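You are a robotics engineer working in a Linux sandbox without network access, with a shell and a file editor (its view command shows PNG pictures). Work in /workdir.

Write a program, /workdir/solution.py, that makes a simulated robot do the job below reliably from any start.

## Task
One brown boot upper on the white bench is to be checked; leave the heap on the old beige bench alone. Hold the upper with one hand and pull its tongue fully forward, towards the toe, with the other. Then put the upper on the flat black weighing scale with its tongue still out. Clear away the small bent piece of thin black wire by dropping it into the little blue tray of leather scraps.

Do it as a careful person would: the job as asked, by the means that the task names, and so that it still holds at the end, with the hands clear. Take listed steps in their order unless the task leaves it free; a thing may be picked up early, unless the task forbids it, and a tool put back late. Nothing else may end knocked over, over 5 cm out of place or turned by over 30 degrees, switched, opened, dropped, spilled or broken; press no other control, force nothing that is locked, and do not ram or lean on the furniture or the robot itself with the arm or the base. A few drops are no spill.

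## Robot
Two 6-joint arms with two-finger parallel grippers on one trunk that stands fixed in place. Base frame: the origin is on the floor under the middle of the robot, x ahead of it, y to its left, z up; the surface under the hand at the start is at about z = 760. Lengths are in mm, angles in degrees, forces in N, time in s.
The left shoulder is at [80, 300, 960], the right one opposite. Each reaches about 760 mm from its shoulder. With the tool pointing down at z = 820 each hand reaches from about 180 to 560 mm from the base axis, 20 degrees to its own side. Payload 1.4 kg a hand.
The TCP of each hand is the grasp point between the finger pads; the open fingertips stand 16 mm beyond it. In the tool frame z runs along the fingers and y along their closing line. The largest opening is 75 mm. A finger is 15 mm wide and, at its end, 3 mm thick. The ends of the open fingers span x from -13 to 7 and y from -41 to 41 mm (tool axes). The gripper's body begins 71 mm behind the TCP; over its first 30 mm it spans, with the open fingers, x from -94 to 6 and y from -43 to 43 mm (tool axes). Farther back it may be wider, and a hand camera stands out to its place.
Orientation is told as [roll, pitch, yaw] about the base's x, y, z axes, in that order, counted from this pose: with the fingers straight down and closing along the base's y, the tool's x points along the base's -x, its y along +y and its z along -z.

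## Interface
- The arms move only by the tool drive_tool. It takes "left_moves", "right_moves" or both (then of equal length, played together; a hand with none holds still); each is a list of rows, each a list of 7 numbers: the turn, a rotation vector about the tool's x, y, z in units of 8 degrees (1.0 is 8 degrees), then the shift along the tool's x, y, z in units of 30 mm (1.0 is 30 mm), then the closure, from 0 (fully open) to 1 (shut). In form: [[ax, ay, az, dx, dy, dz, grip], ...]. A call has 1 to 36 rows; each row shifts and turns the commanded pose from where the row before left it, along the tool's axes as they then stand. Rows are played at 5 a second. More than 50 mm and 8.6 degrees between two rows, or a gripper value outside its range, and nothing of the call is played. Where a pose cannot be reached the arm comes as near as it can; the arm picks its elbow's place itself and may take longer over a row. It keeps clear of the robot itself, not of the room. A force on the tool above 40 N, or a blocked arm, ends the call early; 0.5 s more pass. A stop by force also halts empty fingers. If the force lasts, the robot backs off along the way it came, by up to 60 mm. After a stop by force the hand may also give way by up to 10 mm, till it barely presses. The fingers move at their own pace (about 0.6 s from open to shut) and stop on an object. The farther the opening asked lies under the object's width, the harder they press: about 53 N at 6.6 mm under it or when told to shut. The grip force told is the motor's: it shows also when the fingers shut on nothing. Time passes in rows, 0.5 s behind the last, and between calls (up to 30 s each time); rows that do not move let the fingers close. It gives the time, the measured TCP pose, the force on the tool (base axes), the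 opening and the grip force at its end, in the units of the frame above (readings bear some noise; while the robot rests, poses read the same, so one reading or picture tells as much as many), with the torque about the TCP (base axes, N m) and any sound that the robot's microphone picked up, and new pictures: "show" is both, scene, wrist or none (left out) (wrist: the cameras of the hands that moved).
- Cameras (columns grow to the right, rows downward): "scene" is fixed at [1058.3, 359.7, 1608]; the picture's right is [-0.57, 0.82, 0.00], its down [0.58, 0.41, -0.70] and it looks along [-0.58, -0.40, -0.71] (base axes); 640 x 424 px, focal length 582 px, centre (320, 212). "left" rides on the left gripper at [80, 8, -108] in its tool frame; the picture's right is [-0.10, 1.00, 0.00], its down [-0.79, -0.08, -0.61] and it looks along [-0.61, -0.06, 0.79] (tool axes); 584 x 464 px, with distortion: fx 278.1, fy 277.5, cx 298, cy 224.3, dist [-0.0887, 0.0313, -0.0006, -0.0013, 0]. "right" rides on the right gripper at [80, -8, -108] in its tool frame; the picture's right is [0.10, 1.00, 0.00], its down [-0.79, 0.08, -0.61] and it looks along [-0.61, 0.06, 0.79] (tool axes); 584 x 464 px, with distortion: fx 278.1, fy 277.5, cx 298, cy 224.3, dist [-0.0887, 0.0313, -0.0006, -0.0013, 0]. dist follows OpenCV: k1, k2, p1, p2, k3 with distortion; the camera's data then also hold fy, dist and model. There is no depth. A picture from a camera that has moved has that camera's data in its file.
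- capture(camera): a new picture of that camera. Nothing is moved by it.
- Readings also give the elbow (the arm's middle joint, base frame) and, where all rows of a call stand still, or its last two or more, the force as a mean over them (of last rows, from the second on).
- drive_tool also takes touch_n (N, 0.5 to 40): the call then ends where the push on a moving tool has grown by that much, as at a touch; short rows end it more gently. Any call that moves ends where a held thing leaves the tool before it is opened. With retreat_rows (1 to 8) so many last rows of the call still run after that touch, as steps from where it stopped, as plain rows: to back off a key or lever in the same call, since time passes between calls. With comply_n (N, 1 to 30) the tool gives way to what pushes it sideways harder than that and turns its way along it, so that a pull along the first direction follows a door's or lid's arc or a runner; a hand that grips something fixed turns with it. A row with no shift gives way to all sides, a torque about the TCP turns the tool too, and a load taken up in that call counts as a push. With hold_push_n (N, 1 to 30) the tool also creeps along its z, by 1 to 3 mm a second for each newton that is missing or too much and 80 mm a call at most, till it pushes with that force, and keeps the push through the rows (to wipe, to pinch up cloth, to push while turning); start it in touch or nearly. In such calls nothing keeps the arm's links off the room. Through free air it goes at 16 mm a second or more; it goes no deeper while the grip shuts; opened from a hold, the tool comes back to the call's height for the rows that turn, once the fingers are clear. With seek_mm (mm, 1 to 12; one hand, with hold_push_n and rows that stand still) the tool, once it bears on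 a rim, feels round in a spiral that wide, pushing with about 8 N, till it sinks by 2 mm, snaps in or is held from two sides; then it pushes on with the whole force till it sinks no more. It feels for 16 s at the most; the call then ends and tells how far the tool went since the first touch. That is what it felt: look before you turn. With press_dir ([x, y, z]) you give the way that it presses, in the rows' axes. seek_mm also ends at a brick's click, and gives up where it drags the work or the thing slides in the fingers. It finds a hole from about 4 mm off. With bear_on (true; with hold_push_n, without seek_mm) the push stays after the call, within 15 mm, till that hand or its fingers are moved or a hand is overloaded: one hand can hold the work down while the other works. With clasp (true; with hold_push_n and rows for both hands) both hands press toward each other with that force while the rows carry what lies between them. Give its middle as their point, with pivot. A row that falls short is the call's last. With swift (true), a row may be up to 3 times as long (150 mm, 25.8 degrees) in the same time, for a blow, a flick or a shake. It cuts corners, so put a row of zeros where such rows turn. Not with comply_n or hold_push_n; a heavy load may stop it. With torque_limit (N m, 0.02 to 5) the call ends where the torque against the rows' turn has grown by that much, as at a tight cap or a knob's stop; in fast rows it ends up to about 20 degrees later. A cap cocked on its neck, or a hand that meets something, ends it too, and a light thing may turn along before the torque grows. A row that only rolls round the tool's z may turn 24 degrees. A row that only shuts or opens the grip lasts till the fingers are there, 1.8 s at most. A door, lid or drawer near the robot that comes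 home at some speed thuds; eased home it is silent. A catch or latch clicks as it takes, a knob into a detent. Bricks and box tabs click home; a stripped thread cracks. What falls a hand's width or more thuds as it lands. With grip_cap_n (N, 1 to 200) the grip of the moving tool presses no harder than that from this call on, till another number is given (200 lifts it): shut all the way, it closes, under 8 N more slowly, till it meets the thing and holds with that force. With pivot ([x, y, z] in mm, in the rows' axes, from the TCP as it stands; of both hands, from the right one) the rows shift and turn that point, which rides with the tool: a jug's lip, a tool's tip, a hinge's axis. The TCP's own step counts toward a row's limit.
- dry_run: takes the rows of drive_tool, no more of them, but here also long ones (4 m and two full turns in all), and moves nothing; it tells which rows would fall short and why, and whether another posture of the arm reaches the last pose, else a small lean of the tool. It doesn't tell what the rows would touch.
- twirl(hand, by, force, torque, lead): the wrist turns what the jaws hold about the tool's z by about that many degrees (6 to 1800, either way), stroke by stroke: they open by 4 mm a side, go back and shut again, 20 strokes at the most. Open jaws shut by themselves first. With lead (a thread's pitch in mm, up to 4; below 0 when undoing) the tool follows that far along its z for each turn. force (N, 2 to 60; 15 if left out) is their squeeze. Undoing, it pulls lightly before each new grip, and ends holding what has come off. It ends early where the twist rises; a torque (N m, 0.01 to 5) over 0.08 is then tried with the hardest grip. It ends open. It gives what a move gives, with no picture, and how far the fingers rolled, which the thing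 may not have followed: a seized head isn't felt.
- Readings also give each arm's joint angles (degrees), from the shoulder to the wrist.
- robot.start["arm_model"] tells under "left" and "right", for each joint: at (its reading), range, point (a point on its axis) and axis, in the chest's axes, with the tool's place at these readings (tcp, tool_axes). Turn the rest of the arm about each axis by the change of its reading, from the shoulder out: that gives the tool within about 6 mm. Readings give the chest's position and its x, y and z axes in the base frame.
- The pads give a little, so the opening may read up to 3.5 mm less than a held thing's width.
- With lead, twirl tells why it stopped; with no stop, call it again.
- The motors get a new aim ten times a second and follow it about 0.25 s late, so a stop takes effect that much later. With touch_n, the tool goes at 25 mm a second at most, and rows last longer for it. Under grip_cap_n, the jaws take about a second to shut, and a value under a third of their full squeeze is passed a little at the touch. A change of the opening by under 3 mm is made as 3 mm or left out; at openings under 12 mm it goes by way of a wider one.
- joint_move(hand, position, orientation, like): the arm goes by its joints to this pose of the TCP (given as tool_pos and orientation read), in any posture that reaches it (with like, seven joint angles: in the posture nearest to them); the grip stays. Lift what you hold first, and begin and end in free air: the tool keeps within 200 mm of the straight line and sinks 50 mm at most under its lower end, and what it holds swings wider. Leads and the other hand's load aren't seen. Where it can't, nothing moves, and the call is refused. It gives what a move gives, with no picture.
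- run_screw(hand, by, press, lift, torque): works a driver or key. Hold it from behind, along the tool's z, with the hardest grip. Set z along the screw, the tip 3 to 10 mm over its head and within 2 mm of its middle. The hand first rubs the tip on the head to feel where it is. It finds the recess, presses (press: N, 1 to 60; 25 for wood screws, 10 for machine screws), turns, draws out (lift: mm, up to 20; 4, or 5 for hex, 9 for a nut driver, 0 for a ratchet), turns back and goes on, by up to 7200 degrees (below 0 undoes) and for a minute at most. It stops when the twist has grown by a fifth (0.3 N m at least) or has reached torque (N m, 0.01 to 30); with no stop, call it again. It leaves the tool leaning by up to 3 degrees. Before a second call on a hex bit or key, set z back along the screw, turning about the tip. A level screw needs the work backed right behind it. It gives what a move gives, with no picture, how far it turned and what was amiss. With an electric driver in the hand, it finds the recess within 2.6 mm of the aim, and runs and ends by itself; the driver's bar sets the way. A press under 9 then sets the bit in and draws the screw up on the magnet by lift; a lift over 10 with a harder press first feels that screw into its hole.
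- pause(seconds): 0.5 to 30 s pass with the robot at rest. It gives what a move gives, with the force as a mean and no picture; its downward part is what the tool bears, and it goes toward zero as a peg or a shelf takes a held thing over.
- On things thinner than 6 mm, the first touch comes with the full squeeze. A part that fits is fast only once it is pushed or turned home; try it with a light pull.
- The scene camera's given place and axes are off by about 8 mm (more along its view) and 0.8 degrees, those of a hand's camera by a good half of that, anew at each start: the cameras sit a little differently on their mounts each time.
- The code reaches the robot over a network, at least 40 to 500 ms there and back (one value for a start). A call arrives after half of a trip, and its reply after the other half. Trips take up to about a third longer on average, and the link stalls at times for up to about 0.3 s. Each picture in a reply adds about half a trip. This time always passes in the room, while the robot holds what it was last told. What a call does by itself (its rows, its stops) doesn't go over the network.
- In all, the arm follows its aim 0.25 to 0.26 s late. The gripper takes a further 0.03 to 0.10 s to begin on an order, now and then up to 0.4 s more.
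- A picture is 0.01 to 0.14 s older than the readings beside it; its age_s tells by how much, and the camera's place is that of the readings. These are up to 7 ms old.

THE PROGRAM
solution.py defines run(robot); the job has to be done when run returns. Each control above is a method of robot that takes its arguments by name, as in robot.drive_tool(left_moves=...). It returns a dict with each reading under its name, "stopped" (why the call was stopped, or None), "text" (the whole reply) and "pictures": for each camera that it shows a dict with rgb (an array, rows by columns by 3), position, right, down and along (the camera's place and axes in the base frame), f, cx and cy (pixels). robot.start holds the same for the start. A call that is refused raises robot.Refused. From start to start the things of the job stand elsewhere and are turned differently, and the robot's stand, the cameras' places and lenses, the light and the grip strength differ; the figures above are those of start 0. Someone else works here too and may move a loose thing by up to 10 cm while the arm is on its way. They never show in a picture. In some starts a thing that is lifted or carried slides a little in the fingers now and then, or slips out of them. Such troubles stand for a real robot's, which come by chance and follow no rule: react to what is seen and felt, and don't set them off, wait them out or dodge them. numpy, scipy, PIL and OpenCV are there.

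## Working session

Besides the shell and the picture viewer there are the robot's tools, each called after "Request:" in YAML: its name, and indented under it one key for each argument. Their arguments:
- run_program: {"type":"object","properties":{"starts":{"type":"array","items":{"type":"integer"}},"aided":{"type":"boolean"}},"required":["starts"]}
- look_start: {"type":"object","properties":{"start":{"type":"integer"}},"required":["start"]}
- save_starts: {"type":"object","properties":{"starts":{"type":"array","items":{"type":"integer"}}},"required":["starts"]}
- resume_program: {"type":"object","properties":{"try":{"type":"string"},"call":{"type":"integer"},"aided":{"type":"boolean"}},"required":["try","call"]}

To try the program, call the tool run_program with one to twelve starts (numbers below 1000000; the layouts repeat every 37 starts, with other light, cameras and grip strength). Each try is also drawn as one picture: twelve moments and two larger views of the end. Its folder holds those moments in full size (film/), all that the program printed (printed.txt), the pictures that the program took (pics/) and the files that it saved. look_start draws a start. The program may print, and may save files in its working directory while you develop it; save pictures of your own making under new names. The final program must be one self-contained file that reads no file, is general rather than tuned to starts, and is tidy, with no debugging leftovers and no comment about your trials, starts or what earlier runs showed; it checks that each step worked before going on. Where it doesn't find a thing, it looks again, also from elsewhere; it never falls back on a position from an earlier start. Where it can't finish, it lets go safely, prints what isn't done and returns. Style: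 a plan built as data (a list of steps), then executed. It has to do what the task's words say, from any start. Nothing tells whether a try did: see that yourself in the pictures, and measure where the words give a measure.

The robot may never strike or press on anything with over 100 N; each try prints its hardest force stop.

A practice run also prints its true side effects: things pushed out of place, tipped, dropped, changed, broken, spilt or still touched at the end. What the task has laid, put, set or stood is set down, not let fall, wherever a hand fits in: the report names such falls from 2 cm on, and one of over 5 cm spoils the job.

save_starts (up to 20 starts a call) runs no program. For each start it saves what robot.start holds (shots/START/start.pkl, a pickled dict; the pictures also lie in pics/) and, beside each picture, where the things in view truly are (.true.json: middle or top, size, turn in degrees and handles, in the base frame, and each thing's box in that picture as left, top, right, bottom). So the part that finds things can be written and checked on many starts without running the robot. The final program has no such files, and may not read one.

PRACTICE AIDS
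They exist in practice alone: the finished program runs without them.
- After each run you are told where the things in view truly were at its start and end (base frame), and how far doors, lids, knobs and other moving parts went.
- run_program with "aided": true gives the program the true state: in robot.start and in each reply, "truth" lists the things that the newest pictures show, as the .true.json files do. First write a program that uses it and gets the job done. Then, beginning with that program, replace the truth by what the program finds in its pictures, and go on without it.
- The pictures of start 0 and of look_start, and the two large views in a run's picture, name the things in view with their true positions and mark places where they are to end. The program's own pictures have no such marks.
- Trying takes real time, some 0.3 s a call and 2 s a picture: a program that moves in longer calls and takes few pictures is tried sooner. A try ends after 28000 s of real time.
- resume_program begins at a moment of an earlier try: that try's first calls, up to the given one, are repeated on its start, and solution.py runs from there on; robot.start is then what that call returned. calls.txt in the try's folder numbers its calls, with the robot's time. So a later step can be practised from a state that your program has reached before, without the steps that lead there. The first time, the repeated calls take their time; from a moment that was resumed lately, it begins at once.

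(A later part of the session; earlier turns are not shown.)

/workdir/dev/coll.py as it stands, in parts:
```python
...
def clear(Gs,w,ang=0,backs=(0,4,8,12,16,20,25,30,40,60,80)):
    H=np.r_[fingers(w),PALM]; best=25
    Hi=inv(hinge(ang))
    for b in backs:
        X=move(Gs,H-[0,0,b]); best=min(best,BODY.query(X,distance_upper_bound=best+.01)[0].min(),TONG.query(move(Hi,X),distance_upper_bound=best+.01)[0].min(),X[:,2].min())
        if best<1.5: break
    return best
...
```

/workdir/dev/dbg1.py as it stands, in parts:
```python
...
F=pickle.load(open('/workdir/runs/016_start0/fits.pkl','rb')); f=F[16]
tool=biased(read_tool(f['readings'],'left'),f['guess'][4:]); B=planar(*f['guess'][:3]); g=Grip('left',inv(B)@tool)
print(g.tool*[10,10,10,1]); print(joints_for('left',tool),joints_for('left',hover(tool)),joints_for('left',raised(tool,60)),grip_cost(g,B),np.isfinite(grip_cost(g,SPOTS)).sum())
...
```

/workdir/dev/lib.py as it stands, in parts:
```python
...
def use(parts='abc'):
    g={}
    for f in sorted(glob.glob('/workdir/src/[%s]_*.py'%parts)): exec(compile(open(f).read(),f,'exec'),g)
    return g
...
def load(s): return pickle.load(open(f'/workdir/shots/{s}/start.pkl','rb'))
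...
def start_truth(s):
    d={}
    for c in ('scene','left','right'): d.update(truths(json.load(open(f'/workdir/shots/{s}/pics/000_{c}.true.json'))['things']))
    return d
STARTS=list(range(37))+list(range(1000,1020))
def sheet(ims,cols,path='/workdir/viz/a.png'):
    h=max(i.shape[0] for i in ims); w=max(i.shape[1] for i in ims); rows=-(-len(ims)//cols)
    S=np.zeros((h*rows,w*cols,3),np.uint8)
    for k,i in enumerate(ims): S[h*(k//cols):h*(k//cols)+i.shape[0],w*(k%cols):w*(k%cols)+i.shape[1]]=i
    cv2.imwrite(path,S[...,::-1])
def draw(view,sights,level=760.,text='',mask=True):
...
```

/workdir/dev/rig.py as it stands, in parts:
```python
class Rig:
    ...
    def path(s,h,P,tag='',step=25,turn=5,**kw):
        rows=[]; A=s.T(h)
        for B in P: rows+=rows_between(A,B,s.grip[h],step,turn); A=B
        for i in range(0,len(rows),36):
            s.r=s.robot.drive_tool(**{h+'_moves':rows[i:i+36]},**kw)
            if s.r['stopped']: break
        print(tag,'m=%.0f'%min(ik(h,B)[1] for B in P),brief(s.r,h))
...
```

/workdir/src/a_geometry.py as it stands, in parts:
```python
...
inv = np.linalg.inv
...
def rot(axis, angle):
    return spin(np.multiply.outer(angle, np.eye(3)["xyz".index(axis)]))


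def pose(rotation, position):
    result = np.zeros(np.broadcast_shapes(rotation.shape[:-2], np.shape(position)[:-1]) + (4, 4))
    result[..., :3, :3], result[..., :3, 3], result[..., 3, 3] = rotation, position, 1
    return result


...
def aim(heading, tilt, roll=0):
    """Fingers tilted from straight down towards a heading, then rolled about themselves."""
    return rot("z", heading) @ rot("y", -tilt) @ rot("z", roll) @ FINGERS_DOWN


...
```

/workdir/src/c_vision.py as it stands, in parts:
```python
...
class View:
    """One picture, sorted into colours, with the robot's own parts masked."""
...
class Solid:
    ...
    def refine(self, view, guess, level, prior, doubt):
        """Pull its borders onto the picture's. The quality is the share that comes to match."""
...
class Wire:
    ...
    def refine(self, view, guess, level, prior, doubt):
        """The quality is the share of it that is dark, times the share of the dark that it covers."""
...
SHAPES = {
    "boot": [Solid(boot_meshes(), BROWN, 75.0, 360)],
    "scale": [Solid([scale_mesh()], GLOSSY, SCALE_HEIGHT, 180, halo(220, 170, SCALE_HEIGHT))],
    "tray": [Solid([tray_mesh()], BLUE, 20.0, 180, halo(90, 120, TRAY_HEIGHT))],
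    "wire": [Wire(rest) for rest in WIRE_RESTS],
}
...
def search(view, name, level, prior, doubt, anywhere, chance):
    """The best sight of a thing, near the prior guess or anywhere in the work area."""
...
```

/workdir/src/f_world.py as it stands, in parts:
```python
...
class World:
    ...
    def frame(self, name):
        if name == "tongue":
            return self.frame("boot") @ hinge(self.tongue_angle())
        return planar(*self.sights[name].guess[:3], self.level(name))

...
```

```bash
cd /workdir/dev; export OMP_NUM_THREADS=1; ls ../runs/016_start12/pics | head -5; cat >> lib.py <<'EOF'
def replay(G,run,k):
    "the view of fit k of a debug run"
    d=glob.glob(f'/workdir/runs/{run}*')[0]; f=pickle.load(open(d+'/fits.pkl','rb'))[k]
    p=sorted(glob.glob(d+'/pics/*.png')); p=[x for x in p if not os.path.basename(x).startswith('000')][f['pic']-1]
    pic=json.load(open(p[:-4]+'.json')); pic['rgb']=cv2.imread(p)[...,::-1]
    return G['View'](pic,f['cam'],f['readings'],(np.linalg.inv(f['given'])@f['frame'])[:3,3]),f
EOF
cat > dbg2.py <<'EOF'
from lib import *
G=use('abc'); globals().update(G); ims=[]; rng=np.random.default_rng(0)
for k in (25,26):
    v,f=replay(G,'016_start12',k); print(f['readings']['right_tool_pos'],f['readings']['right_orientation'],v.frame[:3,3],v.given[:3,3]-f['given'][:3,3])
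    for ry in (-8,-2,2):
        x=search(v,'tray',760.,np.r_[555,-195,-178,0,0,0,0,2,ry,0],np.array([60,60,15,8,.01,.01,15,.3,.1,.01]),False,rng); print(k,x.guess,x.quality); ims.append(draw(v,[x],760.,f'{k} {ry}',False)[:260])
sheet(ims,3)
EOF
python dbg2.py; grep -B2 -A6 "shut_on wire" ../runs/016_start12/log.txt | cut -c1-150
```

```text
000_left.json
000_left.png
000_right.json
000_right.png
000_scene.json
[506.4, -200.2, 908.7] [-4.4, -17.5, 14.0] [ 408.  -221.   982.3] [0. 0. 0.]
25 [ 562.9 -194.8 -178.5   -0.    -0.    -0.     5.1    2.    -8.     0. ] 0.8034682080924855
25 [ 547.4 -194.7 -176.4   -0.     0.    -0.    10.2    2.    -2.    -0. ] 0.5828571428571429
25 [ 537.8 -195.  -175.7    0.     0.    -0.    14.7    2.     2.    -0. ] 0.5113636363636364
[555.7, -197.1, 842.4] [0.2, -7.0, 12.1] [ 472.9 -219.9  929.8] [0. 0. 0.]
26 [ 515.9 -197.3 -178.1   -0.     0.     0.    33.6    2.    -8.    -0. ] 0.875
26 [ 504.2 -197.  -177.8   -0.     0.     0.    27.4    2.    -2.     0. ] 0.6790123456790124
26 [ 497.4 -196.8 -177.9   -0.     0.     0.    23.     2.     2.    -0. ] 0.6036585365853658
   c66 t115 n2 r[426 -167 780][-1 -22 -53] F[-4 -2 2] w49.9 m43   
   c67 t117 n8 r[428 -168 774][-1 -22 -52] F[-1 0 6] w49.9 m43 {'hold_push_n': 3}  
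shut_on wire right
   c68 t119 n3 r[415 -178 775][-5 -23 -50] F[-2 1 9] w2.6 m44 {'grip_cap_n': 200}  
   c69 t121 n5 r[419 -176 828][-2 -23 -52] F[-1 1 -2] w2.6 m44   
   c70 t122 n2 r[414 -178 846][-4 -22 -51] F[0 0 -2] w2.6 m38   
drop_wire
  f24 tray/scene q0.79 [548 -192 -175 -0] b[0.0 -0.0 0.0] T[551 -189 777 -175]  0s
   c73 t126 n16 r[504 -199 916][-4 -18 13] F[-4 0 -1] w2.6 m34   
```

View /workdir/viz/a.png

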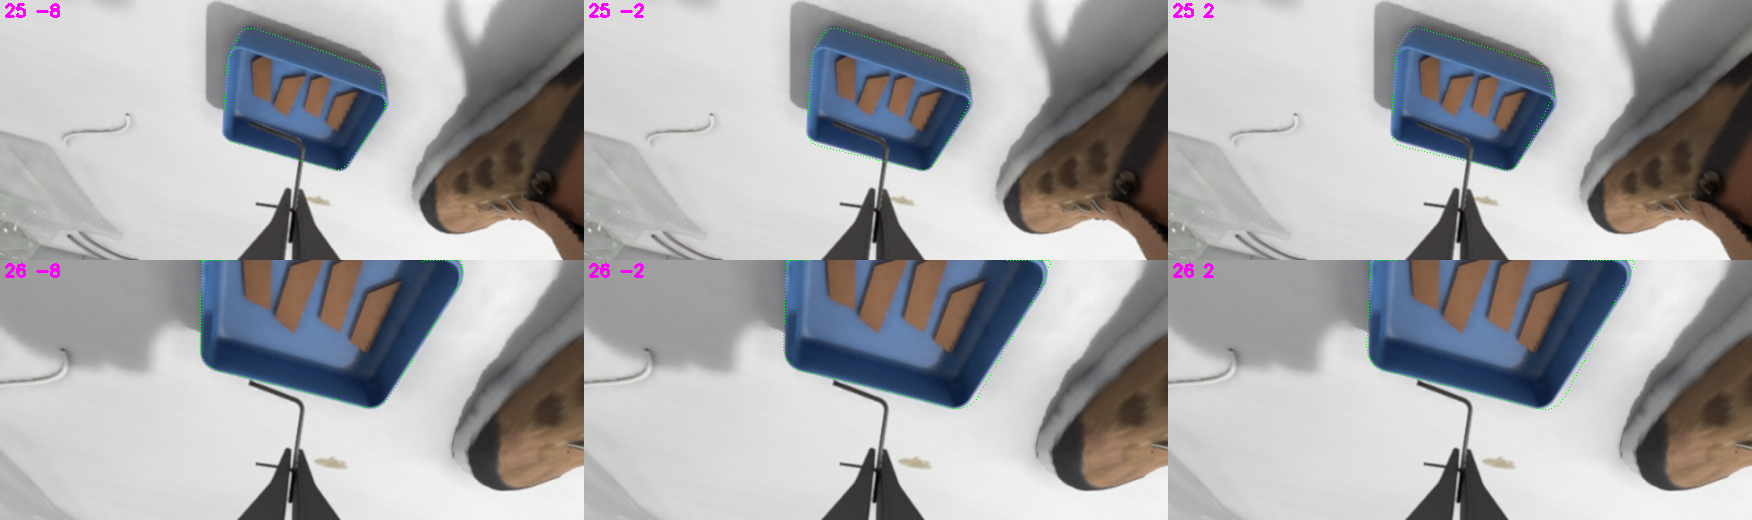

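```bash
cd /workdir/dev; export OMP_NUM_THREADS=1; cat > dbg2.py <<'EOF'
from lib import *
G=use('abc'); globals().update(G); ims=[]; rng=np.random.default_rng(0)
for k in (20,25,26):
    v,f=replay(G,'016_start12',k); print(f['readings']['right_joint angles'],f['readings']['right_elbow'])
    X=[]
    for n,p in (('boot',[494,14,5]),('tray',[551,-189,-175])):
        x=search(v,n,760.,np.r_[p,np.zeros(7)],np.array([.01,.01,.01,.01,25,25,25,6,6,6]),False,rng); print(k,n,x.guess[4:],round(x.quality,2)); X.append(x)
    ims.append(draw(v,X,760.,f'{k}',False))
sheet(ims,3)
EOF
python dbg2.py; sed -n 74,84p ../runs/016_start12/calls.txt | cut -c1-200
```

```text
[28.9, 16.3, 0.0, 86.1, 70.0, 108.9, 77.8] [142.1, -254.2, 1212.9]
20 boot [-5.7  5.2  5.9  2.7 -4.6  3.4] 0.67
20 tray [-11.1   8.7   5.2   3.4  -5.1   2.9] 0.78
[14.2, 36.1, 0.0, 72.8, 53.6, 94.4, 0.2] [230.1, -257.0, 1172.8]
25 boot [-1.4 11.8  5.3  0.5 -5.5  3. ] 0.71
25 tray [-13.7   6.3   4.    0.7  -8.9   3. ] 0.83
[11.7, 74.6, 0.0, 16.3, 82.0, 89.8, -0.4] [329.0, -244.0, 1029.9]
26 boot [22.5  6.2 32.2  3.8 -9.   1.4] 0.68
26 tray [ 31.    9.8  35.    2.5 -10.    3.1] 0.88
74 127.3 s drive_tool
75 127.5 s capture
76 130.1 s drive_tool
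77 130.2 s capture
78 132.9 s drive_tool
79 134.0 s drive_tool
80 135.1 s drive_tool
81 136.1 s drive_tool
82 137.2 s drive_tool
83 138.0 s drive_tool
84 138.9 s drive_tool
```

View /workdir/viz/a.png

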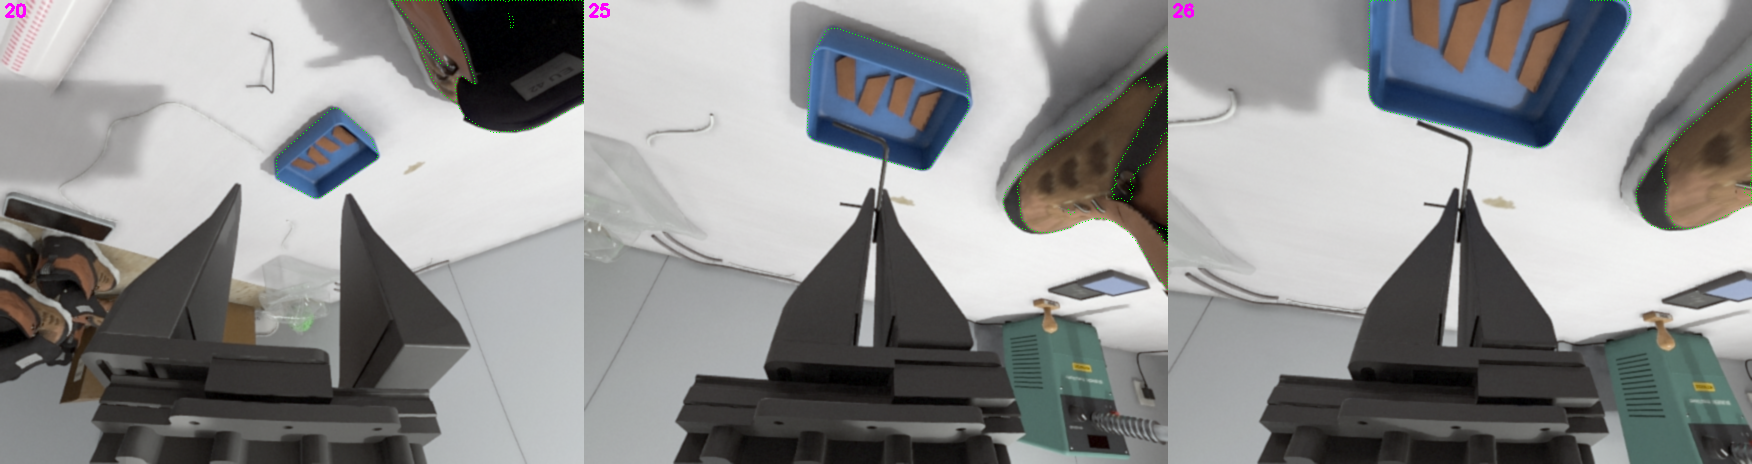

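```bash
cd /workdir/dev; export OMP_NUM_THREADS=1; cat > t3.py <<'EOF'
from lib import *
globals().update(use('abc'))
rng=np.random.default_rng(0); R=[]; th=SHAPES['boot'][0]
for s in STARTS:
    st=load(s); T=start_truth(s); v=View(st['pictures']['scene'],'scene',st)
    x=search(v,'boot',760.,np.r_[T['boot'],np.zeros(7)],np.array([30,30,6,.01,.01,.01,.01,.01,.01,.01]),False,rng)
    v.pivot=np.r_[x.guess[:2],820]; o=[]
    for dxy in (100,10):
        p=x.guess.copy(); y=th.refine(v,p,760.,p,np.array([dxy,dxy,6,.01,.01,.01,20,5,5,.01])); o+=[*(y.guess[6:9]),100*(y.quality-x.quality)]
    R.append(np.r_[s,T['boot'],o])
R=np.array(R); print(R[::5]); 
for m in (abs(R[:,3])<40,abs(R[:,3])>150): print(R[m,4:].mean(0),R[m,4:].std(0))
EOF
python t3.py
```

```text
[[   0.   667.   -35.    11.    -8.2    0.1    0.1    2.5   -7.3    0.1    0.1    1.4]
 [   5.   596.    17.     0.     2.    -0.     0.7    0.1    1.9   -0.1    0.7    0.3]
 [  10.   471.    41.    -2.     3.4    1.9    0.3   -2.9    2.5    1.8    0.3   -1.4]
 [  15.   582.   103.     7.     3.9   -0.1    0.9   -0.     4.    -0.     0.9   -0.4]
 [  20.   583.   -26.  -171.    20.7   -1.5   -0.    21.4   17.6   -1.6   -0.    21.4]
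 [  25.   557.   -56.   170.    -8.2    0.2   -1.6    1.2   -6.7    0.1   -1.8    1.7]
 [  30.   594.    -4.    -2.    -6.9    1.     0.1    0.6   -5.2    1.     0.1    0.5]
 [  35.   562.    21.    -3.     2.3    1.2    0.8   -0.2    1.8    1.2    0.8    0. ]
 [1003.   516.    48.  -171.     1.6    0.4    0.4   -0.8    0.6    0.4    0.1    0. ]
 [1008.   467.    34.    -1.    -5.    -0.1   -0.2   -0.3   -4.2   -0.1   -0.1   -0.3]
 [1013.   661.   -80.    -5.     4.2   -0.1    0.2   -0.9    3.9   -0.1    0.2   -1.8]
 [1018.   499.    21.    -8.     8.2    0.2    1.1   -0.4    6.3    0.3    1.2    0. ]]
[1.2 0.4 0.2 1.3 1.2 0.4 0.2 1.1] [7.6 0.9 0.4 2.8 5.7 0.9 0.4 3. ]
[ 0.9  0.2 -0.4  3.4  1.2  0.2 -0.4  3.3] [9.6 0.8 0.7 5.2 7.2 0.8 0.7 5.2]
```

```bash
cd /workdir/dev; export OMP_NUM_THREADS=1; cat > g11.py <<'EOF'
import coll, numpy as np
from lib import use
G=use('abcd'); aim,rot,pose=G['aim'],G['rot'],G['pose']; M=G['MIRROR']
for tilt,roll in ((60,0),(38,0),(25,0),(0,180),(-12,180),(-24,180),(-30,180),(-36,180)):
    for side in (np.eye(4),M):
        o=[]
        for lean,hd in ((0,3),(4,5),(7,5),(7,7)):
            o.append(max((round(coll.clear(side@pose(rot('x',lean)@aim(hd,tilt,roll),[-72,y,115])@side,40),1),y) for y in (29,30.5,32,33.5)))
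        print(tilt,roll,'L' if side[1,1]>0 else 'R',[(float(a),b) for a,b in o])
print('further back')
for tilt in (-24,-30,-36,-42):
    for x in (-72,-80,-88):
        print(tilt,x,[max((round(float(coll.clear(side@pose(rot('x',lean)@aim(hd,tilt,180),[x,y,z])@side,40)),1),y,z,lean,hd) for y in (28,30.5,33) for z in (108,114) for lean,hd in ((0,3),(6,5),(-5,0))) for side in (np.eye(4),M)])
EOF
time python g11.py
```

```text
60 0 L [(13.9, 30.5), (13.0, 32), (11.5, 33.5), (11.8, 33.5)]
60 0 R [(12.4, 30.5), (12.5, 29), (12.3, 29), (12.3, 30.5)]
38 0 L [(15.4, 32), (16.7, 32), (16.9, 32), (17.4, 32)]
38 0 R [(14.1, 32), (15.3, 32), (15.7, 32), (16.2, 32)]
25 0 L [(15.4, 32), (16.4, 32), (17.2, 32), (17.0, 32)]
25 0 R [(14.1, 32), (15.4, 32), (15.9, 32), (16.3, 32)]
0 180 L [(15.7, 32), (16.4, 32), (16.5, 30.5), (17.0, 32)]
0 180 R [(14.4, 32), (15.3, 32), (15.6, 32), (16.2, 32)]
-12 180 L [(15.6, 32), (16.6, 32), (16.9, 32), (17.3, 32)]
-12 180 R [(14.4, 32), (15.4, 32), (15.7, 32), (16.3, 32)]
-24 180 L [(15.1, 32), (16.2, 30.5), (17.0, 32), (16.4, 32)]
-24 180 R [(14.4, 32), (15.5, 32), (15.9, 32), (16.3, 32)]
-30 180 L [(11.5, 33.5), (12.0, 33.5), (10.1, 33.5), (9.6, 33.5)]
-30 180 R [(12.3, 30.5), (12.7, 33.5), (10.8, 33.5), (10.3, 33.5)]
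-36 180 L [(4.7, 33.5), (4.3, 33.5), (2.5, 33.5), (2.2, 33.5)]
-36 180 R [(5.5, 33.5), (4.9, 33.5), (3.0, 33.5), (2.5, 33.5)]
further back
-24 -72 [(16.4, 30.5, 114, 6, 5), (15.5, 30.5, 114, 6, 5)]
-24 -80 [(12.9, 28, 114, 6, 5), (14.2, 28, 114, 6, 5)]
-24 -88 [(5.4, 28, 114, 6, 5), (7.6, 28, 114, 6, 5)]
-30 -72 [(11.2, 28, 114, 0, 3), (11.5, 30.5, 114, 0, 3)]
-30 -80 [(12.5, 28, 114, 6, 5), (14.3, 28, 114, 6, 5)]
-30 -88 [(5.4, 28, 108, 6, 5), (7.8, 28, 108, 6, 5)]
-36 -72 [(4.3, 28, 114, 0, 3), (5.0, 28, 114, 0, 3)]
-36 -80 [(10.1, 28, 114, 0, 3), (10.9, 28, 114, 0, 3)]
-36 -88 [(5.3, 28, 108, 6, 5), (8.0, 28, 108, 6, 5)]
-42 -72 [(1.3, 33, 114, -5, 0), (1.2, 33, 114, -5, 0)]
-42 -80 [(2.7, 33, 114, 0, 3), (3.5, 28, 114, 0, 3)]
-42 -88 [(3.7, 28, 108, 0, 3), (5.6, 30.5, 114, 6, 5)]
real	0m37.016s
user	0m36.862s
sys	0m0.120s
```

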